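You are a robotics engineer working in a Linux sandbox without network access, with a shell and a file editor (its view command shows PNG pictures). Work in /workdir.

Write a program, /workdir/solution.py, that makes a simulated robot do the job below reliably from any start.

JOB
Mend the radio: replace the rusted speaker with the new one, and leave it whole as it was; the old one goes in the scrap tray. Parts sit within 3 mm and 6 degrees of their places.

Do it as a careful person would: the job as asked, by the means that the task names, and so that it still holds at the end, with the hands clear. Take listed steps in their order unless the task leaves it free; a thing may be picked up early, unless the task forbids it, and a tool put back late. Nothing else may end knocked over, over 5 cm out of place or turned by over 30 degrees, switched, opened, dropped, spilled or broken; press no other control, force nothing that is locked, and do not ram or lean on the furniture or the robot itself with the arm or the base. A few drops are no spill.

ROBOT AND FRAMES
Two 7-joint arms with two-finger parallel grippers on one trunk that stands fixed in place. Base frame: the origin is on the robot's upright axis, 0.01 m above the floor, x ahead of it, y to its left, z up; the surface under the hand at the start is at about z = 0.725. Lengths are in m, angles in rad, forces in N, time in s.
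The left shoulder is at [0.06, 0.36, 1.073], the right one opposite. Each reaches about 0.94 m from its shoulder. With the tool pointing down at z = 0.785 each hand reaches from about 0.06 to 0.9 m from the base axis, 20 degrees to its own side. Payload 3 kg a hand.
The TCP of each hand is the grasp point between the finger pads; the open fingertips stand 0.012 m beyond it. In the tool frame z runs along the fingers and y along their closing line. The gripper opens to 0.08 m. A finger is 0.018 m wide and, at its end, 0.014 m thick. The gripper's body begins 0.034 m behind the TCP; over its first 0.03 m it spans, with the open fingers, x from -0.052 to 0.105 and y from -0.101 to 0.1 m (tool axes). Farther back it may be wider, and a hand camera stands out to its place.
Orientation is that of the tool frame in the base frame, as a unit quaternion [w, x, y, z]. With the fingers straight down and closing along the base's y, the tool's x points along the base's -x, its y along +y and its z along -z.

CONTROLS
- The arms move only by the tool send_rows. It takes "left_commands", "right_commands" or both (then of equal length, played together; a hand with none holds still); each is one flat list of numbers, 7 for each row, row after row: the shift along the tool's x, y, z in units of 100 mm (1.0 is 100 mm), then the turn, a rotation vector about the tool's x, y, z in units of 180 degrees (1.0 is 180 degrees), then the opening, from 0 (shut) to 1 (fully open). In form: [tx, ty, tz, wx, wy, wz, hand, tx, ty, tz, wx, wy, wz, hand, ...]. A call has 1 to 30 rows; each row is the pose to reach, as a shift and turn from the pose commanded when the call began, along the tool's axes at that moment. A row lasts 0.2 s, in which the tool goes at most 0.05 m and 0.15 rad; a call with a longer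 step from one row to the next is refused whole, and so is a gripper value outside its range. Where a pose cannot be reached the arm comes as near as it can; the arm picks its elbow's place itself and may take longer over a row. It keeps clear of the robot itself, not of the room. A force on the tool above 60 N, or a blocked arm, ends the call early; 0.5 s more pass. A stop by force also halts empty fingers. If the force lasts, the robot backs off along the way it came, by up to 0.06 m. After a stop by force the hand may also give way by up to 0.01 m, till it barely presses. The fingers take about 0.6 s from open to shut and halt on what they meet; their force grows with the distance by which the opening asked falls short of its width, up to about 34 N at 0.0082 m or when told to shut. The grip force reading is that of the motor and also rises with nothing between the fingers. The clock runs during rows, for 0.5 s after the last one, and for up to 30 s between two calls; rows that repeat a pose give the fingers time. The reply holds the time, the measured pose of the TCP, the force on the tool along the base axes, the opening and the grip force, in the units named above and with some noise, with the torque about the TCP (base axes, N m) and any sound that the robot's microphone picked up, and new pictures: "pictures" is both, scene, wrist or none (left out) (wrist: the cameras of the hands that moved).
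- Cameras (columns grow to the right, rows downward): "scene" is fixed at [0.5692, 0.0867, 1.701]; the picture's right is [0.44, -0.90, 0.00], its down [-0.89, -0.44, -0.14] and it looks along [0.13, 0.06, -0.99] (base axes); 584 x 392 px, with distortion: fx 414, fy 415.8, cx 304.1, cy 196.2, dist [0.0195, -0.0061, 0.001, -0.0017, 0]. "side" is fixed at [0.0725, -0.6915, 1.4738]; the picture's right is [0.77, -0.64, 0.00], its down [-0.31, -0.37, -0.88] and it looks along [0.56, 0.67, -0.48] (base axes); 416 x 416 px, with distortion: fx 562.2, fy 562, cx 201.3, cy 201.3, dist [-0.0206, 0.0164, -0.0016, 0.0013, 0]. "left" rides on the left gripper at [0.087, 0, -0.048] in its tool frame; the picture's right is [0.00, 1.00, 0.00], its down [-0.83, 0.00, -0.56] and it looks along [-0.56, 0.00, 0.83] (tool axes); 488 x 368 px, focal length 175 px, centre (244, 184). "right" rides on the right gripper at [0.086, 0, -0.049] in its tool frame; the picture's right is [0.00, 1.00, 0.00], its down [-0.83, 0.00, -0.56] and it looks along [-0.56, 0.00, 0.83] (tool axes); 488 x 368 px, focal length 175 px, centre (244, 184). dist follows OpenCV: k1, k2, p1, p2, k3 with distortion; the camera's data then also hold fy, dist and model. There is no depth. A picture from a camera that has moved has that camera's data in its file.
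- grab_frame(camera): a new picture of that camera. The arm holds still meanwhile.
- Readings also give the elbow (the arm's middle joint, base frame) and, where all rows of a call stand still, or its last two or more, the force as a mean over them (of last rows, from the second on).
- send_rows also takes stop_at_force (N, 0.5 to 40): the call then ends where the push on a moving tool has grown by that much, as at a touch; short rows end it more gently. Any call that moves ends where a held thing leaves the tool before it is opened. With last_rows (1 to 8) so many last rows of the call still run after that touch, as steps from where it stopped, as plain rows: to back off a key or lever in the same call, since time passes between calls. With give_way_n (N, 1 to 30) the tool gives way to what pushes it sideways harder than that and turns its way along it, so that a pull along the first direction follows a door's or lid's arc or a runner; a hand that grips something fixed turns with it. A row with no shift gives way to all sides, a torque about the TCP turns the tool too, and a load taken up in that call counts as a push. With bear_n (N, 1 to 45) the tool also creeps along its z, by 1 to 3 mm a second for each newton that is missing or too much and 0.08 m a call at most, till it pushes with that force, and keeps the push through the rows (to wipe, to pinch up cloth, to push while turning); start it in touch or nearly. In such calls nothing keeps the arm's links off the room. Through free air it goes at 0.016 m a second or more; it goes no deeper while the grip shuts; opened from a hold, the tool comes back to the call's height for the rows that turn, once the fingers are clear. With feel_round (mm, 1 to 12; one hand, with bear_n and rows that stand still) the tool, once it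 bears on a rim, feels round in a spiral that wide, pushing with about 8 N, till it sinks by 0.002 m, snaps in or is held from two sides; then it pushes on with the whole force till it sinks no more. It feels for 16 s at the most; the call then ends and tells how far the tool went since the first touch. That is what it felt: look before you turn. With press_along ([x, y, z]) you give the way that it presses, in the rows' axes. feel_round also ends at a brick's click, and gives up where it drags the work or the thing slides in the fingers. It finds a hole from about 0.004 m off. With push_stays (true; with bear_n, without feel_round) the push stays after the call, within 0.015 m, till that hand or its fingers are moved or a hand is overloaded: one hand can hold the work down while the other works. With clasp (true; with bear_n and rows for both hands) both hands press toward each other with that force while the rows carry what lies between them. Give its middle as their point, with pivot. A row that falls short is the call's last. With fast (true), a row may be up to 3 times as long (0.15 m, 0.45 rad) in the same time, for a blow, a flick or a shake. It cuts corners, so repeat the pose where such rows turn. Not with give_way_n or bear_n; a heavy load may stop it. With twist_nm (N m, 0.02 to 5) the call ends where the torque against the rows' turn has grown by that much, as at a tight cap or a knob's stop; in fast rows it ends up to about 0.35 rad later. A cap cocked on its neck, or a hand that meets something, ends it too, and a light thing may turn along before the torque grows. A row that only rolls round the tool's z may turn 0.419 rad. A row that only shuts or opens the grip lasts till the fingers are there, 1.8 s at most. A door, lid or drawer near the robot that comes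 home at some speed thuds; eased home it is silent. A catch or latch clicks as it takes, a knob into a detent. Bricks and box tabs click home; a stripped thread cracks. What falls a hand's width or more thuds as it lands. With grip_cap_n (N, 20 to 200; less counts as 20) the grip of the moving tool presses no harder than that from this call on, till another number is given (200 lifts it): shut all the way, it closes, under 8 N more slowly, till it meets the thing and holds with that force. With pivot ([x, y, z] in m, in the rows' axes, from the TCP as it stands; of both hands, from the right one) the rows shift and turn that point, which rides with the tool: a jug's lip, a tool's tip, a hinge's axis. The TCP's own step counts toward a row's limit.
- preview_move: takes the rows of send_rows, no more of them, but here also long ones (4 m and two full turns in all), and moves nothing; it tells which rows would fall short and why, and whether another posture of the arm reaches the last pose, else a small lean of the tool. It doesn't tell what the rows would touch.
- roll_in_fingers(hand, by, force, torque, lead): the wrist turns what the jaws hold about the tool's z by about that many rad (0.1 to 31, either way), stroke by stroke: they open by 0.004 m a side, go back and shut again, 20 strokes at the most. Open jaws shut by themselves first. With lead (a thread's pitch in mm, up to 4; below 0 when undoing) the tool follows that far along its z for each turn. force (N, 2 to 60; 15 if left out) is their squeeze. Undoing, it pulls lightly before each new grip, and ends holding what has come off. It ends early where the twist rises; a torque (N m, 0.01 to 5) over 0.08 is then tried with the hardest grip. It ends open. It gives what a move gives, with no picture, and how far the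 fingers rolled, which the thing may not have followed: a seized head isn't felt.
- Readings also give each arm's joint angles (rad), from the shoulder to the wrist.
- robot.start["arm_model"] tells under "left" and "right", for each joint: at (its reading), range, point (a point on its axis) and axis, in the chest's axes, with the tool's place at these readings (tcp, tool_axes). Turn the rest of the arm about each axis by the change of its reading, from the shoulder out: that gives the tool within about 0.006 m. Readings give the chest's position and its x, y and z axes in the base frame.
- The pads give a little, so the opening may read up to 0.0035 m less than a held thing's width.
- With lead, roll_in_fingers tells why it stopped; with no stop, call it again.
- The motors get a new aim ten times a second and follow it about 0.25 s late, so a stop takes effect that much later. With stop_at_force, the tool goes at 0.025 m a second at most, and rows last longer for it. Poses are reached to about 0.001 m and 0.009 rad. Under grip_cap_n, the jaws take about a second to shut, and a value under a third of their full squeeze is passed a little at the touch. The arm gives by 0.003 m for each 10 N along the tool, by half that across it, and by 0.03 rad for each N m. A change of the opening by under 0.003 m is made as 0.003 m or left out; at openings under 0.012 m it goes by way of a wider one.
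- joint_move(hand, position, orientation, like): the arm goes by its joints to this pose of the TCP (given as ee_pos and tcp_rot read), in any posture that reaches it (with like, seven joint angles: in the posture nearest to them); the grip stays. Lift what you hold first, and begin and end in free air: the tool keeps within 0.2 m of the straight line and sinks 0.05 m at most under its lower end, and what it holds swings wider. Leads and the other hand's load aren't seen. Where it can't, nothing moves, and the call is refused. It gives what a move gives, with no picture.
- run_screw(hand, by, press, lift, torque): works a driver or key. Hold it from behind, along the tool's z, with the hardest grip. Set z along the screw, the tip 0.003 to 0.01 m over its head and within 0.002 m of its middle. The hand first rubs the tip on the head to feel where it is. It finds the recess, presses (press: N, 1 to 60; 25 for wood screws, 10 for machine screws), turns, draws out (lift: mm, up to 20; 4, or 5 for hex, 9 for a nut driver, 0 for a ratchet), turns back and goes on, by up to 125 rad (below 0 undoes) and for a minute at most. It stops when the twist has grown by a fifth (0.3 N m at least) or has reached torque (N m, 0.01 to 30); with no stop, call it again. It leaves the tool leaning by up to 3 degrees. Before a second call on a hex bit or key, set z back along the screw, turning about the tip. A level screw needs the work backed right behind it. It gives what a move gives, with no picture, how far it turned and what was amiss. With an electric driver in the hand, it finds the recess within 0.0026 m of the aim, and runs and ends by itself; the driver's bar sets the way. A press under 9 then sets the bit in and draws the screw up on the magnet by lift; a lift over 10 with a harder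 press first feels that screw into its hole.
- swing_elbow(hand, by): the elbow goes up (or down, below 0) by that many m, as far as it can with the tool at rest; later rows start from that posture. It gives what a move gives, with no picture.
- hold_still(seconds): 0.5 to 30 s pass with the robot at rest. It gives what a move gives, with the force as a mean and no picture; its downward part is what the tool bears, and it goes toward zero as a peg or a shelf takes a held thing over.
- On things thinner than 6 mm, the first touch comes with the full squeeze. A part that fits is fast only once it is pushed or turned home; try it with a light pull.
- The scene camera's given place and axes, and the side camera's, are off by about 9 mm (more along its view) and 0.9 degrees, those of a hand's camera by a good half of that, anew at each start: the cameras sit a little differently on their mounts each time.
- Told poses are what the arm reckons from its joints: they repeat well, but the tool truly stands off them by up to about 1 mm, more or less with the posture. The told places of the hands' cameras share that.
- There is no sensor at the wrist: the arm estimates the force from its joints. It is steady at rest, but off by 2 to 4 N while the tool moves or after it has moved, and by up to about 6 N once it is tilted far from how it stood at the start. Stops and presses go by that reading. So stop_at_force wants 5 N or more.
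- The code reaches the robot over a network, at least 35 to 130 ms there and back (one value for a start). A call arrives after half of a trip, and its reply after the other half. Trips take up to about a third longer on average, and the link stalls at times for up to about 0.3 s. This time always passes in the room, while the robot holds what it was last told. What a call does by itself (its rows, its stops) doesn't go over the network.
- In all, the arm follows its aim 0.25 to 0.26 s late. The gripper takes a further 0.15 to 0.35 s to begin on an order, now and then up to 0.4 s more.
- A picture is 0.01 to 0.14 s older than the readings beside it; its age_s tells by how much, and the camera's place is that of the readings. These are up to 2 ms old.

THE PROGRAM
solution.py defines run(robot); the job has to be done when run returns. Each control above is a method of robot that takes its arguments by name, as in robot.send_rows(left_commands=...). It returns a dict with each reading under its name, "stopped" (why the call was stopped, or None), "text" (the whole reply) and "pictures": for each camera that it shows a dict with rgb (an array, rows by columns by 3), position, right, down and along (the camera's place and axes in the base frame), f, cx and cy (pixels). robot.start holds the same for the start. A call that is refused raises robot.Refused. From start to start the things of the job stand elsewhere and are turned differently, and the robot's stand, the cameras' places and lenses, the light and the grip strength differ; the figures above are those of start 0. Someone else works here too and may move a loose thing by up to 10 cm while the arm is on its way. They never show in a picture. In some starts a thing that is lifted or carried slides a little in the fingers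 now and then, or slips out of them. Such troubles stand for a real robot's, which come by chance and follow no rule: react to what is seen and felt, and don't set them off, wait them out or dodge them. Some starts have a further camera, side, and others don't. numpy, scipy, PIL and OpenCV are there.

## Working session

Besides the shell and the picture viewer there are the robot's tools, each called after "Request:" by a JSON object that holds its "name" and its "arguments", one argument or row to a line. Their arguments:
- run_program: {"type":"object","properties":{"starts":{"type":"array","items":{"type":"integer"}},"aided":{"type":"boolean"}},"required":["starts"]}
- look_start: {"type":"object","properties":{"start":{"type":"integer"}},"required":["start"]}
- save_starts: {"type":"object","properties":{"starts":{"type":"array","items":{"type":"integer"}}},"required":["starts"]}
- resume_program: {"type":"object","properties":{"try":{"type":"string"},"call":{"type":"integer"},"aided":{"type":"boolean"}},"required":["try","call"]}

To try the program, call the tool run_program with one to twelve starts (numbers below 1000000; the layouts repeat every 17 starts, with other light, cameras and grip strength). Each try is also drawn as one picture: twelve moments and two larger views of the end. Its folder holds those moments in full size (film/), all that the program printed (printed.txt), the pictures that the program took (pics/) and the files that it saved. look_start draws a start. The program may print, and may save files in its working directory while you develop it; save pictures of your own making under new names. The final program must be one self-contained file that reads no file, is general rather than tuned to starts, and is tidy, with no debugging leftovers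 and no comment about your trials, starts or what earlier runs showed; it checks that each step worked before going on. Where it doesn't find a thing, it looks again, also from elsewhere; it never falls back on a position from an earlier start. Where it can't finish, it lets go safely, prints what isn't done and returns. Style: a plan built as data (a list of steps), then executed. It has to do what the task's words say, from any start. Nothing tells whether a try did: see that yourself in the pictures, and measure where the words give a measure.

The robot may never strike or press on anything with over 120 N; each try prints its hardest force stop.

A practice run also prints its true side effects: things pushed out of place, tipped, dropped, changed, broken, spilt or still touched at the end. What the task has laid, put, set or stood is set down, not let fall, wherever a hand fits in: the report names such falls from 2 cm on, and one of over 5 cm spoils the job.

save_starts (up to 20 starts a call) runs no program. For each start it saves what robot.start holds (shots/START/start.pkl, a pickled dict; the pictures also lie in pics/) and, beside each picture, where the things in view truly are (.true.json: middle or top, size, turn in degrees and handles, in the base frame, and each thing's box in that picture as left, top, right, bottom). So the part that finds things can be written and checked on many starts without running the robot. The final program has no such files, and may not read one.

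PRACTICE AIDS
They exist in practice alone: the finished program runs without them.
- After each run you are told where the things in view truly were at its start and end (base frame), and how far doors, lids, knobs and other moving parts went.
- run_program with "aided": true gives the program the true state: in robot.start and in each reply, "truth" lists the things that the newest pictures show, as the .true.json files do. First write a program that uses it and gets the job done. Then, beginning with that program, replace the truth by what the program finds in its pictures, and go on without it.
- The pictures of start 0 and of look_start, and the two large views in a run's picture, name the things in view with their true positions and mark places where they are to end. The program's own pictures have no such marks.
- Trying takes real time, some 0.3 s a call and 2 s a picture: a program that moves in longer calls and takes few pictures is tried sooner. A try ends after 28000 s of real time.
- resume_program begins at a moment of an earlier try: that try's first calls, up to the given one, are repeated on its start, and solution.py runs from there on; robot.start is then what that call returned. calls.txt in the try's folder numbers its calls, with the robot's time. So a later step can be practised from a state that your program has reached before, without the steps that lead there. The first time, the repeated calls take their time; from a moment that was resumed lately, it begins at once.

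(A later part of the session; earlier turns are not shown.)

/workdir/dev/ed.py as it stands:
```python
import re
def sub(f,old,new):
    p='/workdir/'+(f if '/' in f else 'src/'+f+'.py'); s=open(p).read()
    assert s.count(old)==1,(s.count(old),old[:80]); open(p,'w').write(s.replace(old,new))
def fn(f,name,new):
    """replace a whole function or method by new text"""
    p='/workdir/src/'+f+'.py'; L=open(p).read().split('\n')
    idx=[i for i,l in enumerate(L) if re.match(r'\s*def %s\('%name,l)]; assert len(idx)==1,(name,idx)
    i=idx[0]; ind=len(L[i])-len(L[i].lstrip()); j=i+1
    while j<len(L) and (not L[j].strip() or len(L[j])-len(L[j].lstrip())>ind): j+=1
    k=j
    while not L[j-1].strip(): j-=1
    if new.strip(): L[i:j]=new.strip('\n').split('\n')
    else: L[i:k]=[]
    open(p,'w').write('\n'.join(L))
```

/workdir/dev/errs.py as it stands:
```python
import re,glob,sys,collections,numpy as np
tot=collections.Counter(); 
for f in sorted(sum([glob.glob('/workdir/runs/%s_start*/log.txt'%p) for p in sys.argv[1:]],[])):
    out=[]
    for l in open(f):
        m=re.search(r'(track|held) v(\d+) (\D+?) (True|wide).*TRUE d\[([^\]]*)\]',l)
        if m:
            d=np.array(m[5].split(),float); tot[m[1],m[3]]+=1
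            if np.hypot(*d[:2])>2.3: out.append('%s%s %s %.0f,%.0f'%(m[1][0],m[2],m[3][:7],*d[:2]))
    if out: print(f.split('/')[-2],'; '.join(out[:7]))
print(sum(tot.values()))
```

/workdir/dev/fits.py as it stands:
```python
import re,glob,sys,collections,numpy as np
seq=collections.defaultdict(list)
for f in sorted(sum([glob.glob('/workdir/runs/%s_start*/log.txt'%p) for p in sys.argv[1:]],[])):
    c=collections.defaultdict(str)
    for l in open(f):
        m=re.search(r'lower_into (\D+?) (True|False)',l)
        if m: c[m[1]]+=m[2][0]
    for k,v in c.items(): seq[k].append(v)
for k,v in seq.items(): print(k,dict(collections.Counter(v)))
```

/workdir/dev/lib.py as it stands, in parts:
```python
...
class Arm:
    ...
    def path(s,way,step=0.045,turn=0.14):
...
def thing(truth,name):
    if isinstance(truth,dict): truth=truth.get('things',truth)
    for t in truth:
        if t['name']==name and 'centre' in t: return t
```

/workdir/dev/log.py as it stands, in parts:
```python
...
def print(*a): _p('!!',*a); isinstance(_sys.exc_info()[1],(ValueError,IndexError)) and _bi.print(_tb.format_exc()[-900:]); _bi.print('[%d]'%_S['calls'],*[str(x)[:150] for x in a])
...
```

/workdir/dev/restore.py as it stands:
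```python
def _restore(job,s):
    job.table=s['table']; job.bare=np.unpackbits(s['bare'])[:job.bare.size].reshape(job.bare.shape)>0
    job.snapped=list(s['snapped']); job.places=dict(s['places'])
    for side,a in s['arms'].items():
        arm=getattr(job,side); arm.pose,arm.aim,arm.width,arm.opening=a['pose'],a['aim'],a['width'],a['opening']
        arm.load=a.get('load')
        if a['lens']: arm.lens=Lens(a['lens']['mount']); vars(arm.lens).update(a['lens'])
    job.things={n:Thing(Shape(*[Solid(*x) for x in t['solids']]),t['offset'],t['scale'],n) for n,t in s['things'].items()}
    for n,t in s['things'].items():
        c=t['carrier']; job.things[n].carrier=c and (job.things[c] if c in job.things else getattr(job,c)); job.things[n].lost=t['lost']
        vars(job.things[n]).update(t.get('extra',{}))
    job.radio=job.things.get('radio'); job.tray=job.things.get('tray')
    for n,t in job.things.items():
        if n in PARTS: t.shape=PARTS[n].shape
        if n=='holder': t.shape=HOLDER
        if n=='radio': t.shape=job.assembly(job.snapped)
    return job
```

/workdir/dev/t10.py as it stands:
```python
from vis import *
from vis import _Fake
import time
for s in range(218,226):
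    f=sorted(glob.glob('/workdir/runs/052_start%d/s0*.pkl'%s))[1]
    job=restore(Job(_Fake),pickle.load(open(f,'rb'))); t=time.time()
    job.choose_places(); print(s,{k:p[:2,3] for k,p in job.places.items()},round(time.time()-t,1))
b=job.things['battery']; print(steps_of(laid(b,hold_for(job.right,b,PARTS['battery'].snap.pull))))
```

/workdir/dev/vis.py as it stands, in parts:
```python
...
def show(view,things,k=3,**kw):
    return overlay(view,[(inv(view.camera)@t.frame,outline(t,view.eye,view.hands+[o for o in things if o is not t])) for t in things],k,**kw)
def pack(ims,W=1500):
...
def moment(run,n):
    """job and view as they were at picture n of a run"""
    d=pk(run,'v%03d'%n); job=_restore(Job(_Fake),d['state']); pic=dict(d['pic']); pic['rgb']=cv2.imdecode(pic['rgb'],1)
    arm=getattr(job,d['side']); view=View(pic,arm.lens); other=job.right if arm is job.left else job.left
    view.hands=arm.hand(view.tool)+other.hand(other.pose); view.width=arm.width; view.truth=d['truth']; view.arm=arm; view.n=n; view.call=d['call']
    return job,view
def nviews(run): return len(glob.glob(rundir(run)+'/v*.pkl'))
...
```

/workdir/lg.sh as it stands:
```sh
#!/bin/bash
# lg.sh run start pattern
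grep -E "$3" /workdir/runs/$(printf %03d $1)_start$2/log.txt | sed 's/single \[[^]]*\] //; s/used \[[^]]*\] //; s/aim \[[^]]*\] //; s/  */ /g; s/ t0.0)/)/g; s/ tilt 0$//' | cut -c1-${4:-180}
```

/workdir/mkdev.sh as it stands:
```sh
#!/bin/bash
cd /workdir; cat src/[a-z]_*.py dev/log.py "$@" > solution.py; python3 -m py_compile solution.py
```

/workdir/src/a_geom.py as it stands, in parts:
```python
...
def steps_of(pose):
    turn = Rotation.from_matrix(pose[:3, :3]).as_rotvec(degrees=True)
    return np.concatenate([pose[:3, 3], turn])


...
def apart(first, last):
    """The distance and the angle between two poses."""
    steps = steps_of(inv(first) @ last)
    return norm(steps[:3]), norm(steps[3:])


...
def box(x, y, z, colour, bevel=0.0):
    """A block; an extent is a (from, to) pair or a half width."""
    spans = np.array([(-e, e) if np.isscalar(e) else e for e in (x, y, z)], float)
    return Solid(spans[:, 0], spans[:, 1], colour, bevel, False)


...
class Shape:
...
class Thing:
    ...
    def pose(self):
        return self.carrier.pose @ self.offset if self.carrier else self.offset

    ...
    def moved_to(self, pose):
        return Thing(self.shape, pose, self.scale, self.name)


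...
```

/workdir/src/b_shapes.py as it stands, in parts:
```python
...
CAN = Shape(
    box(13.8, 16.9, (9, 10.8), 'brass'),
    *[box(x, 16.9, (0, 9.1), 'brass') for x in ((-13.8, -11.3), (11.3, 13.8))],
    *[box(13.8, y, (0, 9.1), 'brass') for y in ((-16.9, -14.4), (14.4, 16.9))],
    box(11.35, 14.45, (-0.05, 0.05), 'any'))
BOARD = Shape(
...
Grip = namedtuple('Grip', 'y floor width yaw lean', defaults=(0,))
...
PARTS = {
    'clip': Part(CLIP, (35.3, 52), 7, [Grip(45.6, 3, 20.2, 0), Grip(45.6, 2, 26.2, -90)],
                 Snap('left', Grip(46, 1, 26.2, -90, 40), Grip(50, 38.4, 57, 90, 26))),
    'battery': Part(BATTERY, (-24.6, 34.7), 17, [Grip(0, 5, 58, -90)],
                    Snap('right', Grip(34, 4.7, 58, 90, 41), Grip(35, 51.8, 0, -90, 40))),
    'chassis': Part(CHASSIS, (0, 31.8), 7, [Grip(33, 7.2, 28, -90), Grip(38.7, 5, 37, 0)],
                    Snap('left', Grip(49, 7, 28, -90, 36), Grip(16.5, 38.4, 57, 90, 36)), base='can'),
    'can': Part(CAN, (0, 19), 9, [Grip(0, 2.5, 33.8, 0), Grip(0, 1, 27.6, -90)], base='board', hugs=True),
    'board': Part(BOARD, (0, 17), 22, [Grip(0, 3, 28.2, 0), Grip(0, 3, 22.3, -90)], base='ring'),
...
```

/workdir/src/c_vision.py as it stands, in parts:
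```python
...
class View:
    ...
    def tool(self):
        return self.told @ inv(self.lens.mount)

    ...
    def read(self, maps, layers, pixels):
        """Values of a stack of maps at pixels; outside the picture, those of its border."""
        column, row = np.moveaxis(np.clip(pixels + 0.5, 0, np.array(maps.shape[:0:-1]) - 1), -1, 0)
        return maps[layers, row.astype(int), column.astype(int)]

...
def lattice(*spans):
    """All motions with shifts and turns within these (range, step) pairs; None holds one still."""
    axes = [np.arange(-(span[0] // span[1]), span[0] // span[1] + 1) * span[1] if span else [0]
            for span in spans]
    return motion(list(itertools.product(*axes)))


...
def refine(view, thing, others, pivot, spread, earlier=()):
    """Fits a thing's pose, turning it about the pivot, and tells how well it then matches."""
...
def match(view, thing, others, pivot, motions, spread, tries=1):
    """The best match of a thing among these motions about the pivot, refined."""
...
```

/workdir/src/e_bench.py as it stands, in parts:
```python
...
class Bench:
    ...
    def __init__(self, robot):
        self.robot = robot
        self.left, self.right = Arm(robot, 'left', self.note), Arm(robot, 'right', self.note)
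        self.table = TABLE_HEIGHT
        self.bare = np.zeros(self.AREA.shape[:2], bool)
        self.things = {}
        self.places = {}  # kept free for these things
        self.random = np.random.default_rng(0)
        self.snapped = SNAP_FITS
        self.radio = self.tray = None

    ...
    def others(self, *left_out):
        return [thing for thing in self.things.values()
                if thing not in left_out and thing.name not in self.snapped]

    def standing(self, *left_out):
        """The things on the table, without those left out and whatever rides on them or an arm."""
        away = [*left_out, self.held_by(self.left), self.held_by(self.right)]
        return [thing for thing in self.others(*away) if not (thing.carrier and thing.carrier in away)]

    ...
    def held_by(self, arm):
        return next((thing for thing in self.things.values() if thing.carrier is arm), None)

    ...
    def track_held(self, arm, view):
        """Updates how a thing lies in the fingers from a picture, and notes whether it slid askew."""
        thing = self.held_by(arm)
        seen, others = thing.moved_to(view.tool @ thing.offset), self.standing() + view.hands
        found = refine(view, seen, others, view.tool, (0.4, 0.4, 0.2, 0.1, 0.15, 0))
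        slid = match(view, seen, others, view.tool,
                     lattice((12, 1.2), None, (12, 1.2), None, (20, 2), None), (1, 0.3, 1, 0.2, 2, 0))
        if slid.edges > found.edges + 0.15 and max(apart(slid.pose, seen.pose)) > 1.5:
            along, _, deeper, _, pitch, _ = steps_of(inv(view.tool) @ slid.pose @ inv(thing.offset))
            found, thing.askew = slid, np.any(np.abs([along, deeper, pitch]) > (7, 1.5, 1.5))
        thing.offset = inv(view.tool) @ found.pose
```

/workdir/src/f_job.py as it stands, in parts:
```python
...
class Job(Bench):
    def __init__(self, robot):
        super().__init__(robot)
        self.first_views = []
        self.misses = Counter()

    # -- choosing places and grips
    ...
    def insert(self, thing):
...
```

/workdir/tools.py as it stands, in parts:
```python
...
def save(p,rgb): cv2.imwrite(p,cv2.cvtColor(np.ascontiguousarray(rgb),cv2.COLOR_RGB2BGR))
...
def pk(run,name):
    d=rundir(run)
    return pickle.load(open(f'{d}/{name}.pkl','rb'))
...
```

```bash
cd /workdir; ./lg.sh 58 258 'held|lens| radio \(' 170 | grep -v ' can '; grep -h 'held v.* can' runs/05[5-8]_*/log.txt | grep -v SLID | cut -c1-130 | awk '{$1="";print}' | sed 's/used.*\] e/e/' | head -40; cat dev/sv2.py; cat dev/vis.py
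```

```text
 2 lens left [ 1.02 -3.04 -6.8 0. 0.1 0.42] [210.5 198.5 188.5]
 3 lens right [ 0.92 2.45 0.26 -0. 0. -0.36] [235.5 224. 211.5]
 25 radio (815.5 115.4 735.8 y-8.4) s 0.9915 lens [ 1.41 -2.78 -6.87 0.1 -0.01 0.57] 
 42 let_go new speaker (613.1 -143.7 727.8 y-8.4) held at [-0.03 -0. -0. -0.02 0.11 0.05] push -1.6
 60 let_go radio (692.7 80.1 727.8 y-8.4) held at [-0.02 -0. 0.2 -0. -0.07 -0.09] push -2.7
 73 radio (691.9 79.5 727.8 y-8.7) s 0.9914 lens [ 1.31 -2.96 -6.79 0.02 -0.02 0.52] 
 96 let_go clip (636.5 200.2 727.8 y-8.3) held at [-0.03 0.25 -0. 2.6 -0.02 -0.04] push 0.7
 135 let_go battery (692.8 -71.8 727.8 y-8.3) held at [ 0.14 -0.4 2.3 -2.71 0.12 0.31] push 4.5
 169 let_go chassis (692.0 504.5 727.8 y-8.3) held at [-0.01 -0.14 0.83 -0.36 0.08 0.03] push 0.2
 200 let_go board (779.8 496.4 727.8 y-8.3) held at [ 0.03 0. 0.05 0.01 -0.11 0.2 ] push 1.0
 218 let_go ring (620.5 -16.1 727.8 y-8.3) held at [-0. -0. -0.26 -0.02 0. -0.15] push 0.8
 239 let_go old speaker (749.0 344.7 731.8 y-0.0) held at [ 0.06 -0.07 -0.23 -0.23 -0.11 -0. ] push -0.2
 254 held v46 new speaker wide [-11.81 5.83 -2.4 ] e0.65 c0.59 e0.62 c0.85 
 261 let_go new speaker (689.2 50.7 730.8 y-8.5) held at [ 0.5 -0.72 0.05 -0.11 -0.14 -0.29] push 2.1
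 277 held v50 ring wide [-6.44 3.11 -3.74] e0.78 c0.82 e0.89 c0.90 
 283 held v51 ring wide [-9.72 6.95 -9.7 ] e0.73 c0.79 e0.68 c0.82 
 287 let_go ring (690.5 50.0 734.7 y-8.4) held at [ 0.35 -0.33 0.31 0.12 -0.03 0.12] push 2.2
 305 held v55 board wide [-1.4 0.66 0.45] e0.70 c0.81 e0.73 c0.82 
 310 let_go board (694.0 78.3 744.7 y-8.0) held at [ 0.33 -0.09 0.02 -0.07 -0.05 0.13] push 2.5
 579 held v121 chassis wide [-0.44 -0.78 0.02] e0.93 c0.91 e0.93 c0.88 
 582 let_go chassis (693.7 77.1 759.3 y-7.8) held at [ 0.61 -0.08 1.31 -0.26 -0.09 0.25] push 2.6
 605 held v125 battery wide [-0.4 0.24 -0.02] e0.64 c0.88 e0.64 c0.85 
 608 let_go battery (690.4 52.7 762.2 y-7.8) held at [ 0.64 -0.47 1.42 0.04 0.11 -0.37] push 2.9
 632 held v129 clip wide [ 0.63 -0.61 -0.71] e0.89 c0.84 e0.88 c0.80 
 637 let_go clip (697.6 111.4 779.4 y-7.8) held at [-0.33 -0.2 0.23 -0.12 -0.07 -0.26] push 1.4
 653 held v133 radio wide [-0.9 0.12 -0.14] e0.53 c0.50 e0.57 c0.49 
 656 let_go radio (815.5 115.2 735.8 y-8.3) held at [ 0.31 0.38 0.3 -0.04 0.08 0.06] push -1.1
 held v58 can wide [ 0.94 -1.04 -0.76] e0.83 c0.83 e0.88 c0.79 TRUE d[ 0.5 0.8 -
 held v58 can wide [ 1.56 -2.34 1.66] e0.95 c0.76 e0.93 c0.81 TRUE d[0.3 0.7 0.1
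 held v81 can wide [ 2.48 -2.28 1.69] e0.89 c0.78 e0.86 c0.79 TRUE d[ 0.4 -0.4
 held v58 can wide [ 1.57 -1.19 0.38] e0.79 c0.79 e0.88 c0.84 TRUE d[ 0.2 -0.2 -
 held v75 can wide [ 0.49 -0.59 -1.38] e0.92 c0.74 e0.98 c0.83 TRUE d[0.5 0.2 0.5
 held v61 can wide [ 0.1 -0.5 -1.08] e0.92 c0.84 e0.99 c0.85 TRUE d[1. 0.2 1.1
 held v61 can wide [ 1.47 -0.96 -2.18] e0.93 c0.70 e1.00 c0.75 TRUE d[ 0.6 1.1 -
 held v64 can wide [-0.85 0.05 -1.72] e0.96 c0.80 e0.88 c0.81 TRUE d[0.1 0.4 0.1
 held v65 can wide [ 0.32 -0.18 -1.12] e0.92 c0.78 e0.99 c0.77 TRUE d[ 0.3 -0.
 held v58 can wide [ 0.9 -1.22 -0.31] e0.92 c0.74 e0.93 c0.75 TRUE d[ 1.1 0.7 -
 held v67 can wide [ 1.16 -1.38 -1.15] e0.68 c0.61 e0.99 c0.73 TRUE d[-1.3 0.4
 held v68 can wide [ 0.18 -0.13 0.27] e0.99 c0.77 e0.97 c0.77 TRUE d[-1.1 -0.
 held v72 can wide [ 1.71 -2.24 1.32] e0.94 c0.62 e0.90 c0.71 TRUE d[0.5 0.4 0.7
 held v58 can wide [-0.02 -0.32 -1.19] e0.90 c0.82 e0.96 c0.83 TRUE d[-0.1 -1. -
 held v55 can wide [-0.27 -0.3 -0.63] e0.89 c0.84 e0.88 c0.86 TRUE d[-0. 2.2 -
 held v58 can wide [ 0.15 -0.34 -0.61] e0.89 c0.80 e0.95 c0.79 TRUE d[ 0.4 -0.3
 held v59 can wide [-2.12 1.08 -3.56] e0.98 c0.80 e0.69 c0.87 TRUE d[ 0.6 2.1 -
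 held v59 can wide [ 0.24 -0.99 -0.23] e0.95 c0.72 e0.91 c0.77 TRUE d[-0.5 0. -
 held v57 can wide [ 0.91 -1.26 -0.28] e0.84 c0.73 e0.90 c0.81 TRUE d[ 0.4 -0.6 -
 held v74 can wide [ 0.32 -1.34 1.14] e0.99 c0.85 e0.97 c0.83 TRUE d[ 0.9 -0.8 -
 held v63 can wide [-0.45 -0.29 0.27] e0.91 c0.83 e0.97 c0.82 TRUE d[-0.1 0.3 -
 held v58 can wide [-2. 1. -3.77] e0.81 c0.76 e0.81 c0.79 TRUE d[ 0.1 -0.2
 held v58 can wide [ 1.85 -2.27 1.47] e0.84 c0.77 e0.91 c0.79 TRUE d[-0.8 0.5
 held v61 can wide [ 1.4 -1.14 -1.25] e0.71 c0.80 e0.96 c0.85 TRUE d[-0.9 0.2
 held v63 can wide [ 0.94 -1.12 -0.78] e0.90 c0.82 e0.91 c0.83 TRUE d[ 0.3 -0.4
 held v64 can wide [ 0.35 -0.2 -1.86] e0.86 c0.79 e0.97 c0.82 TRUE d[0.9 0.3 0.3
 held v71 can wide [-0.37 -0.44 -1.14] e0.92 c0.75 e0.90 c0.75 TRUE d[ 0.6 -0.4
 held v69 can wide [ 0.66 -1.47 0.89] e0.98 c0.69 e0.99 c0.75
 held v58 can wide [-2.44 0.84 -3.23] e0.94 c0.75 e0.93 c0.81
 held v58 can wide [ 0.42 -0.67 -0.37] e0.91 c0.86 e0.91 c0.85
 held v117 can wide [ 1.31 -1.32 -1.37] e0.71 c0.69 e0.97 c0.72
 held v58 can wide [ 1.55 -1.29 0.4 ] e0.91 c0.88 e0.95 c0.83
 held v66 can wide [ 0.11 -1.16 1.55] e0.98 c0.74 e0.96 c0.73
 held v58 can wide [ 0.9 -0.95 -0.65] e0.91 c0.86 e0.91 c0.89
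 held v67 can wide [ 0.61 -1.06 -0.66] e0.96 c0.86 e0.97 c0.86
from vis import *
ims=[]
for a in sys.argv[2:]:
    r,s,n=a.split(':'); raw=n.endswith('r'); job,view=moment((int(r),int(s)),int(n.strip('r')))
    ims.append(show(view,[] if raw else job.others(),int(sys.argv[1]),crop=False))
save('/workdir/tmp/a.png',pack(ims,2000))
import sys; sys.path.insert(0,'/workdir')
from tools import *
for f in sorted(glob.glob('/workdir/src/[a-z]_*.py')): exec(compile(open(f).read(),f,'exec'))
exec(open('/workdir/dev/restore.py').read())
np.set_printoptions(precision=2,suppress=True,linewidth=190)
def overlay(view,items,k=3,crop=True,gamma=0.75,pad=12):
    """items: (to_camera, outline)"""
    im=(255*np.clip(view.rgb/230.,0,1)**gamma).astype(np.uint8); im=up(im,k); allp=[]
    for fr,e in items:
        if not len(e.points): continue
        px,n=view.trace(fr,e); gap,cl=view.nearest_edges(px,n,2); allp.append(px[view.inside(px)])
        for p,g,c,w in zip(px,gap,cl,e.weights):
            col=(255,0,255) if c<0.3 else (0,255,0) if abs(g)<0.4 else (255,255,0) if abs(g)<0.9 else (255,0,0)
            q=((p+0.5)*k-0.5)*16
            if np.abs(q).max()<1e6: cv2.circle(im,(int(q[0]),int(q[1])),22 if w==1 else 14,col,-1,cv2.LINE_AA,4)
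    if crop and allp and len(np.concatenate(allp)):
        a=np.concatenate(allp); lo=np.maximum(a.min(0)-pad,0)*k; hi=(a.max(0)+pad)*k
        im=im[int(lo[1]):int(hi[1]),int(lo[0]):int(hi[0])]
    return flip(im)
def show(view,things,k=3,**kw):
    return overlay(view,[(inv(view.camera)@t.frame,outline(t,view.eye,view.hands+[o for o in things if o is not t])) for t in things],k,**kw)
def pack(ims,W=1500):
    rows=[];cur=[];w=0
    for i in ims:
        if w+i.shape[1]>W and cur: rows.append(cur);cur=[];w=0
        cur.append(i);w+=i.shape[1]+4
    rows.append(cur)
    H=sum(max(i.shape[0] for i in r)+4 for r in rows); Wm=max(sum(i.shape[1]+4 for i in r) for r in rows)
    G=np.zeros((H,Wm,3),np.uint8);y=0
    for r in rows:
        x=0
        for i in r: G[y:y+i.shape[0],x:x+i.shape[1]]=i; x+=i.shape[1]+4
        y+=max(i.shape[0] for i in r)+4
    return G
class _Fake: start=start(0)
def moment(run,n):
    """job and view as they were at picture n of a run"""
    d=pk(run,'v%03d'%n); job=_restore(Job(_Fake),d['state']); pic=dict(d['pic']); pic['rgb']=cv2.imdecode(pic['rgb'],1)
    arm=getattr(job,d['side']); view=View(pic,arm.lens); other=job.right if arm is job.left else job.left
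    view.hands=arm.hand(view.tool)+other.hand(other.pose); view.width=arm.width; view.truth=d['truth']; view.arm=arm; view.n=n; view.call=d['call']
    return job,view
def nviews(run): return len(glob.glob(rundir(run)+'/v*.pkl'))
restore=_restore
```

```bash
cd /workdir/dev; cat > t20.py <<'E'
from vis import *
ims=[]
for run,n in (((58,258),59),((58,258),63),((58,256),58)):
    job,view=moment(run,n); t=job.held_by(job.left)
    if t is None: continue
    seen=t.moved_to(view.tool@t.offset)
    ims.append(show(view,[seen],6,pad=25)); print(t.name,t.scale,view.width)
save('/workdir/tmp/a.png',pack(ims,1600))
E
python3 t20.py
```

```text
can 0.9913905784596826 33.0
can 0.9913905784596826 32.9
can 0.9172094080825516 30.599999999999998
```

View /workdir/tmp/a.png

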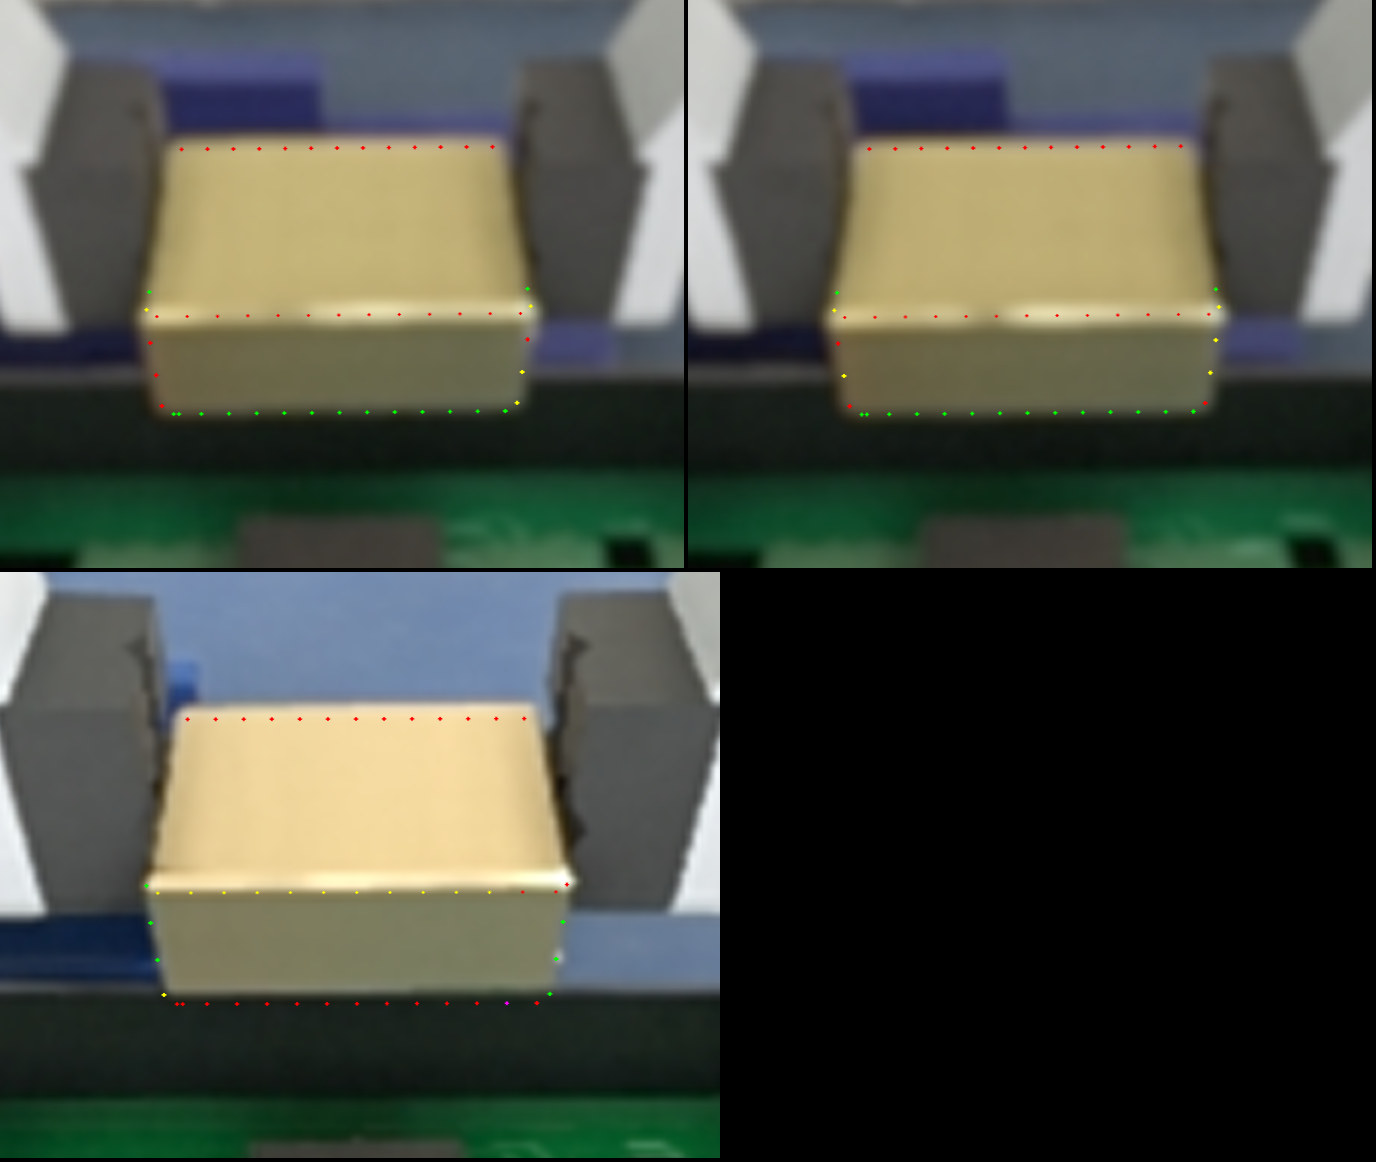

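```bash
cd /workdir; grep 'SLID' runs/04[5-9]_*/log.txt runs/05[0-7]_*/log.txt | sed 's/runs.//; s/.log.txt//; s/used.*\] e/e/; s/  */ /g' | cut -c1-150 | head -50; cd dev; cat > t21.py <<'E'
from vis import *
import collections
R=collections.defaultdict(list)
N={'shield can':'can','circuit board':'board','radio chassis':'chassis','flat battery pack':'battery','belt clip':'clip','speaker retainer':'ring','new speaker':'new speaker'}
for d in sorted(glob.glob('/workdir/runs/05[5-7]_*')):
    r,s=d.split('/')[-1].split('_start'); run=(int(r),int(s)); got={}
    for n in range(25,nviews(run),2):
        p=pk(run,'v%03d'%n)
        for k,v in p['truth'].items():
            if k in N and (v.get('tilt') or 0)<1: got[N[k]]=np.array(v['size'])*1000
    sc=p['state']['things']['radio']['scale']
    for k,v in got.items(): R[k].append([sc,*v])
for k,v in R.items():
    v=np.array(v); sh=PARTS[k].shape
    print(k,len(v),'true/scale',(v[:,1:]/v[:,:1]).mean(0),(v[:,1:]/v[:,:1]).std(0),'model',sh.high-sh.low)
print(np.array(sorted(map(tuple,R['can']))).T)
E
python3 t21.py
```

```text
048_start205: 263 held v55 board wide [-0.88 4.71 0.75] SLID e0.06 c0.66 e0.83 c0.88 TRUE d[ 0.8 0.1 -0.4] yaw-0.5 tilt 0
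048_start208: 347 held v68 chassis wide [-0.38 0.58 4.1 ] SLID e0.59 c0.77 e0.94 c0.75 TRUE d[-0.4 -0.4 1.3] yaw-0.4 tilt 3
048_start208: 364 held v72 chassis wide [0.54 0.09 2.85] SLID e0.64 c0.79 e0.97 c0.85 TRUE d[-0.3 -0.2 1.2] yaw-0.1 tilt 3
048_start213: 331 held v70 chassis wide [-1.21 1.51 5.11] SLID e0.47 c0.71 e0.96 c0.79 TRUE d[ 0.1 -0.5 0.7] yaw-0.4 tilt 5
049_start209: 315 held v59 chassis wide [-0.87 1.16 4.09] SLID e0.58 c0.71 e0.98 c0.79 TRUE d[-0.6 -0.9 -0.7] yaw-0.9 tilt 4
049_start209: 333 held v63 chassis wide [-0.46 1.15 4.29] SLID e0.56 c0.71 e0.98 c0.77 TRUE d[ 0.1 -1.7 -0.1] yaw-0.1 tilt 4
053_start219: 238 held v47 new speaker wide [-1.38 4.41 -2.42] SLID e0.35 c0.53 e0.92 c0.68 TRUE d[ 2.2 -0.1 -0.8] yaw+0.0 tilt 0
053_start219: 260 held v52 new speaker wide [-0.54 5.72 -0.59] SLID e0.25 c0.49 e0.96 c0.67 TRUE d[1.4 0.2 0.3] yaw+0.0 tilt 0
053_start225: 295 held v58 can wide [ 0.06 -1.55 -0.56] SLID e0.39 c0.61 e0.96 c0.68 TRUE d[-0. 0.4 0.3] yaw+0.0 tilt 1
053_start225: 311 held v62 can wide [ 0.41 -2.23 0.03] SLID e0.43 c0.66 e0.90 c0.78 TRUE d[-0.5 0.6 0.8] yaw-0.3 tilt 0
054_start229: 215 held v43 new speaker wide [-0.32 -0.04 -2.97] SLID e0.61 c0.63 e0.81 c0.67 TRUE d[ 2. 1. -0.3] yaw+0.0 tilt 0
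054_start229: 315 held v66 can wide [ 2.37 -1.55 -0.58] SLID e0.50 c0.66 e0.89 c0.75 TRUE d[-0.7 1.4 1.7] yaw-0.6 tilt 0
054_start229: 331 held v70 can wide [ 2.06 -1.28 -0.93] SLID e0.56 c0.71 e0.96 c0.73 TRUE d[-0.8 1.8 1.3] yaw-0.5 tilt 0
054_start229: 347 held v74 can wide [ 1.9 -1.18 -1.03] SLID e0.52 c0.74 e0.90 c0.77 TRUE d[-0.4 1.3 1.2] yaw-0.5 tilt 0
054_start229: 363 held v78 can wide [ 1.17 -1.24 -1.05] SLID e0.52 c0.67 e0.88 c0.79 TRUE d[-0.2 0.9 1.7] yaw-0.2 tilt 1
054_start232: 235 held v46 new speaker wide [-0.84 -0.12 -2.2 ] SLID e0.70 c0.58 e0.90 c0.63 TRUE d[ 2.3 -0.8 1.1] yaw+0.0 tilt 0
054_start233: 289 held v58 can wide [ 1.04 -1.33 -1.74] SLID e0.75 c0.77 e0.99 c0.82 TRUE d[-1. 0.5 1.5] yaw+0.2 tilt 0
054_start233: 347 held v70 battery wide [-4.08 0.1 -0.14] SLID e0.51 c0.83 e0.81 c0.87 TRUE d[-0. -0.9 0.7] yaw+0.5 tilt 0
054_start233: 363 held v74 battery wide [ 6.54 -0.06 -0.23] SLID e0.44 c0.71 e0.73 c0.74 TRUE d[-0.1 -0.9 0.9] yaw+0.4 tilt 0
054_start233: 379 held v78 battery wide [4.48 0.57 1. ] SLID e0.43 c0.72 e0.67 c0.77 TRUE d[ 0.4 -0.6 -0.1] yaw+0.1 tilt 0
054_start233: 395 held v82 battery wide [ 6.31 -0.31 -0.56] SLID e0.46 c0.72 e0.67 c0.77 TRUE d[ 0.5 0.8 -0.1] yaw+0.1 tilt 0
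054_start233: 411 held v86 battery wide [ 4.63 -0.08 -0.12] SLID e0.47 c0.76 e0.77 c0.83 TRUE d[ 0.5 -0.2 -0.1] yaw+0.1 tilt 0
054_start233: 427 held v90 battery wide [ 4.77 0.08 -0.14] SLID e0.45 c0.71 e0.76 c0.76 TRUE d[ 0.2 -0.5 0.7] yaw+0.1 tilt 0
054_start233: 443 held v94 battery wide [ 4.97 0.02 -0.09] SLID e0.46 c0.72 e0.77 c0.78 TRUE d[ 0.4 -0.3 0. ] yaw-0.4 tilt 0
055_start227: 325 held v63 chassis wide [-0.42 0.82 4.23] SLID e0.53 c0.80 e0.96 c0.74 TRUE d[0.1 0.3 0. ] yaw-0.3 tilt 4
055_start234: 291 held v61 new speaker wide [-1.68 -0.04 -2.49] SLID e0.55 c0.58 e0.84 c0.61 TRUE d[ 1.2 -0.4 -0.2] yaw+0.0 tilt 0
055_start234: 348 held v73 board wide [-1.82 5.17 2.23] SLID e0.11 c0.68 e0.75 c0.84 TRUE d[ 0.8 -1. -0.4] yaw+0.3 tilt 2
055_start236: 286 held v54 board wide [-0.5 4.46 -0.24] SLID e0.11 c0.67 e0.83 c0.86 TRUE d[ 1.1 0.2 -0.1] yaw-0.2 tilt 0
055_start236: 338 held v67 board wide [-0.27 4.38 -1.13] SLID e0.10 c0.66 e0.82 c0.86 TRUE d[ 1.4 -1. 0.3] yaw-0.3 tilt 1
055_start236: 400 held v79 chassis wide [-0.64 0.11 1.9 ] SLID e0.66 c0.84 e0.98 c0.91 TRUE d[-0.2 -0. 0.5] yaw-0.3 tilt 2
055_start237: 362 held v74 chassis wide [-1.02 1.11 4.37] SLID e0.55 c0.76 e0.96 c0.84 TRUE d[1.1 0.2 0.6] yaw-0.3 tilt 4
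055_start237: 415 held v83 battery wide [-1.4 4.36 0.44] SLID e0.35 c0.87 e0.80 c0.94 TRUE d[ 0.8 -0.6 1. ] yaw-0.1 tilt 0
056_start245: 387 held v71 clip wide [0.48 3.08 0.21] SLID e0.41 c0.54 e0.92 c0.80 TRUE d[-0.2 2.1 0.7] yaw+0.4 tilt 1
057_start254: 315 held v63 board wide [ 0.39 2.09 -2.29] SLID e0.51 c0.84 e0.77 c0.82 TRUE d[1.1 0. 0.5] yaw-0.2 tilt 3
new speaker 24 true/scale [40.59 40.59 13.16] [0.3  0.3  0.28] model [40.6 40.6 12.5]
chassis 24 true/scale [136.79  57.81  19.88] [0.36 0.3  0.3 ] model [ 58.3 137.6  20. ]
battery 24 true/scale [87.19 57.23 17.17] [0.27 0.27 0.21] model [57.2  87.5  17.25]
clip 24 true/scale [111.44  26.3   12.08] [0.41 0.27 0.29] model [ 26.2  111.4   11.85]
board 24 true/scale [135.75  56.81  10.76] [0.37 0.3  0.28] model [ 56.8 136.4  10.7]
can 24 true/scale [34.39 28.42 11.34] [0.34 0.27 0.27] model [27.6  33.8  10.85]
ring 24 true/scale [40.59 40.59  9.63] [0.3  0.3  0.27] model [40.8 40.8  9.7]
[[ 0.92  0.94  0.94  0.95  0.95  0.97  0.98  0.98  0.98  0.99  1.    1.    1.    1.    1.01  1.03  1.03  1.04  1.04  1.04  1.05  1.05  1.05  1.06]
 [32.   32.   32.   33.   33.   33.   34.   34.   34.   34.   34.   35.   34.   34.   35.   35.   35.   36.   36.   36.   36.   36.   36.   36.  ]
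 [26.   27.   27.   27.   27.   27.   28.   28.   28.   28.   28.   28.   28.   28.   29.   29.   29.   30.   30.   30.   30.   30.   30.   30.  ]
 [10.   11.   11.   11.   11.   11.   11.   11.   11.   11.   11.   11.   11.   11.   11.   12.   12.   12.   12.   12.   12.   12.   12.   12.  ]]
```

```bash
cd /workdir/dev; cat > t22.py <<'E'
from vis import *
import re
def can(a,b,h,bev):
    return Shape(box(a,b,(h-1.8,h),'brass',bev),
    *[box(x,b,(0,h-1.7),'brass',bev) for x in ((-a,-11.3),(11.3,a))],
    *[box(a,y,(0,h-1.7),'brass',bev) for y in ((-b,-14.4),(14.4,b))],
    box(11.35,14.45,(-0.05,0.05),'any'))
V={'old':CAN,'t.5':can(14.2,17.2,11.3,.5),'t.8':can(14.2,17.2,11.3,.8),'t1.2':can(14.2,17.2,11.3,1.2),'m0':can(14,17,11.1,0)}
H={k:[] for k in V}; T={k:[] for k in V}
for d in sorted(glob.glob('/workdir/runs/05[4-8]_*')):
    r,s=d.split('/')[-1].split('_start'); run=(int(r),int(s)); L=open(d+'/log.txt').read()
    for n in re.findall(r'held v(\d+) can',L)[:1 if s!='258' else 3]:
        job,view=moment(run,int(n)); t=job.held_by(job.left)
        for k,sh in V.items():
            t.shape=sh; seen=t.moved_to(view.tool@t.offset); others=job.standing()+view.hands
            f=refine(view,seen,others,view.tool,(0.4,0.4,0.2,0.1,0.15,0))
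            sl=match(view,seen,others,view.tool,lattice((12,1.2),None,(12,1.2),None,(20,2),None),(1,0.3,1,0.2,2,0))
            H[k].append([f.edges,sl.edges-f.edges,*steps_of(inv(view.tool)@sl.pose@inv(t.offset))[[0,2,4]],*steps_of(inv(view.tool)@f.pose@inv(t.offset))[[0,2]]])
    for n in re.findall(r'track v(\d+) can True',L)[:4]:
        job,view=moment(run,int(n)); t=job.things['can']
        if 'shield can' not in view.truth: continue
        for k,sh in V.items():
            t.shape=sh; f=match(view,t,job.others(t)+view.hands,t.pose,lattice((3,1.5),(3,1.5),None,None,None,None),(3,3,.15,0,0,3))
            if k=='old': p0=f.pose
            T[k].append([f.edges,f.colours,*(inv(view.tool)@f.pose-inv(view.tool)@p0)[:2,3]])
for k in V:
    h=np.array(H[k]); t=np.array(T[k]); print(k,len(h),h.mean(0),h.std(0),np.sort(h[:,1])[-5:],'| track',np.median(t,0))
E
python3 t22.py
```

```text
old 40 [ 0.87  0.06  0.57 -0.93 -0.72 -0.27 -0.17] [0.11 0.12 1.16 0.83 1.35 0.26 0.09] [0.24 0.24 0.31 0.32 0.39] | track [0.87 0.83 0.   0.  ]
t.5 40 [ 0.92  0.   -0.72  0.12 -0.21 -0.28 -0.1 ] [0.04 0.06 1.13 0.81 1.38 0.24 0.08] [0.08 0.08 0.08 0.09 0.13] | track [ 0.84  0.82  0.35 -0.01]
t.8 40 [ 0.92  0.02 -0.23 -0.07 -0.86 -0.22 -0.13] [0.04 0.06 0.98 0.6  1.07 0.25 0.08] [0.1  0.1  0.1  0.1  0.11] | track [ 0.85  0.83  0.28 -0.01]
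t1.2 40 [ 0.91  0.07  0.49 -0.46 -1.45 -0.07 -0.12] [0.09 0.1  0.86 0.48 0.66 0.24 0.07] [0.18 0.25 0.28 0.29 0.44] | track [ 0.86  0.83  0.15 -0.01]
m0 40 [ 0.92 -0.   -0.45 -0.23  0.18 -0.35 -0.14] [0.05 0.09 1.23 0.96 1.45 0.23 0.08] [0.09 0.12 0.12 0.16 0.21] | track [0.83 0.82 0.24 0.01]
```

```bash
cd /workdir; python3 dev/fits.py '05[5-8]' | cut -c1-220 | tail -12; python3 dev/errs.py '05[5-7]' | cut -c1-160 | head -40
```

```text
new speaker {'T': 31}
ring {'T': 25, 'FT': 4, 'TFT': 1, 'FFTT': 1}
board {'T': 29, 'FT': 2}
can {'T': 28, 'FT': 2, 'FFT': 1}
chassis {'FT': 1, 'T': 30}
battery {'T': 29, 'FT': 2}
clip {'T': 31}
radio {'T': 28, 'FFFT': 1, 'FFFFFT': 1, 'FT': 1}
055_start227 t9 radio 158,105; t10 radio 158,105; t11 radio 158,105; t28 battery -0,5; t68 chassis 0,-4
055_start233 t9 radio 122,97; t10 radio 122,97; t11 radio 122,97; t28 battery 0,3; t63 chassis -0,-3
055_start234 t9 radio 129,92; t10 radio 129,91; t11 radio 129,91; t29 radio 0,4
055_start235 t9 radio 125,91; t10 radio 125,91; t11 radio 125,91; t64 battery 0,-5
055_start236 t9 radio 124,62; t10 radio 124,61; t11 radio 124,61; t28 battery 0,5; t88 battery 2,-1
055_start237 t9 radio 122,116; t10 radio 122,116; t11 radio 122,116
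055_start238 t9 radio 115,16; t10 radio 115,16; t11 radio 115,16; t33 chassis -0,2; t37 radio 1,2; t40 radio 1,2; t49 radio 1,2
055_start239 t9 radio 118,65; t10 radio 118,65; t11 radio 118,65
056_start240 t9 radio 116,37; t10 radio 116,37; t11 radio 116,37; t28 battery -0,4; t63 radio 1,2; t72 radio 2,2
056_start241 t9 radio 122,36; t10 radio 122,36; t11 radio 122,36
056_start242 t9 radio 123,71; t10 radio 123,71; t11 radio 123,71; t63 chassis -0,-4; t64 battery -1,-2; h66 battery -0,-3
056_start243 t9 radio 124,99; t10 radio 124,99; t11 radio 123,99; t22 radio -0,2; t25 battery 1,-2; t28 radio -0,2; t31 radio -0,2
056_start244 t9 radio 150,112; t10 radio 150,111; t11 radio 150,111; t28 battery 0,5
056_start245 t9 radio 129,117; t10 radio 128,117; t11 radio 128,117; t28 battery 0,2; t31 radio 0,3; t33 can 0,3; t34 radio 0,2
056_start246 t9 radio 117,48; t10 radio 117,48; t11 radio 116,48; t115 new spe -23,-134
056_start247 t9 radio 123,60; t10 radio 122,60; t11 radio 122,60; t28 battery 0,-2
057_start246 t9 radio 115,48; t10 radio 115,48; t11 radio 115,48; t62 radio -0,4
057_start248 t9 radio 129,91; t10 radio 129,91; t11 radio 129,91; t42 clip 0,-3
057_start249 t9 radio 135,136; t10 radio 135,136; t11 radio 135,137
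057_start250 t9 radio 120,96; t10 radio 120,96; t11 radio 120,96
057_start251 t17 new spe 2,0; t9 radio 128,94; t10 radio 128,94; t11 radio 128,94; t26 clip -2,-3
057_start252 t9 radio 125,91; t10 radio 125,91; t11 radio 125,91; t28 battery 2,-2
057_start253 t9 radio 123,62; t10 radio 123,62; t11 radio 123,62; t60 radio -0,3; t70 battery -1,-5
057_start254 t9 radio 122,118; t10 radio 122,119; t11 radio 122,119
1640
```

```bash
cd /workdir; cat > tmp/e.py <<'E'
import sys,glob; sys.path.insert(0,'/workdir/dev')
from ed import *
sub('b_shapes','''    box(13.8, 16.9, (9, 10.8), 'brass'),
    *[box(x, 16.9, (0, 9.1), 'brass') for x in ((-13.8, -11.3), (11.3, 13.8))],
    *[box(13.8, y, (0, 9.1), 'brass') for y in ((-16.9, -14.4), (14.4, 16.9))],
''','''    box(14.2, 17.2, (9.4, 11.3), 'brass', 0.9),
    *[box(x, 17.2, (0, 9.5), 'brass', 0.9) for x in ((-14.2, -11.3), (11.3, 14.2))],
    *[box(14.2, y, (0, 9.5), 'brass', 0.9) for y in ((-17.2, -14.4), (14.4, 17.2))],
''')
sub('b_shapes',"[Grip(0, 2.5, 33.8, 0), Grip(0, 1, 27.6, -90)]","[Grip(0, 2.5, 34.2, 0), Grip(0, 1, 28.2, -90)]")
sub('e_bench','''        self.random = np.random.default_rng(0)
''','''        self.misses = Counter()  # by what was tried and with which thing
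        self.random = np.random.default_rng(0)
''')
sub('f_job','''        self.misses = Counter()
''','')
sub('e_bench','''        """Updates how a thing lies in the fingers from a picture, and notes whether it slid askew."""
''','''        """Updates how a thing lies in the fingers from a picture, and notes whether it slid askew.

        The more often it has been gripped anew for that, the clearer the sign has to be.
        """
''')
sub('e_bench','''        if slid.edges > found.edges + 0.15 and max(apart(slid.pose, seen.pose)) > 1.5:
''','''        doubt = 0.15 + 0.07 * self.misses['hold', thing.name]
        if slid.edges > found.edges + doubt and max(apart(slid.pose, seen.pose)) > 1.5:
''')
sub('e_bench','''> (7, 1.5, 1.5))
''','''> (7, 1.5, 1.5))
            self.misses['hold', thing.name] += thing.askew
''')
E
python3 tmp/e.py; ./mkdev.sh; cd dev; python3 t10.py | tail -2; ls x_*.py; cat x_cavity.py
```

```text
225 {'radio': array([684.,  96.]), 'battery': array([620., -64.])} 0.3
[-0.   -0.42  6.45 -2.73  0.   -0.  ]
x_cavity.py
x_cling.py
x_drop.py
x_noise.py
x_slip.py

# ---- practice only: lets small parts fall over the open radio or beside it
_M=Counter(); _pick=Job.pick_up
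def _dropping(job,thing):
    _pick(job,thing); arm=thing.carrier
    rng=_S.setdefault('rng2',np.random.default_rng(int(job.robot.start['pictures']['left']['rgb'].sum())))
    if thing.name in('ring','old speaker','new speaker','can') and not job.snapped and _M[thing.name,_S['step']]<1:
        _M[thing.name,_S['step']]+=1
        x,y=(rng.uniform(-35,15),rng.uniform(-60,60)) if rng.random()<.5 else (rng.uniform(-25,10),rng.uniform(-45,-10))
        job.travel(arm,job.radio.pose@at(x,y,52 if y<30 else 64)@inv(thing.offset)); _p('INJECT',thing.name,round(x),round(y))
        load=arm.load; arm.open_to(arm.width+8); arm.rise(12); arm.opening=0; arm.load=load; arm.move(arm.aim,rest=2)
Job.pick_up=_dropping
_att2=attempt
def attempt(job,step,*a): _S['step']=step; return _att2(job,step,5)
_print=print
def print(*a): (_p('!!',*a) if 'slipped' in str(a[0]) or str(a[0]).startswith(('still','lower_into')) else _print(*a))
```

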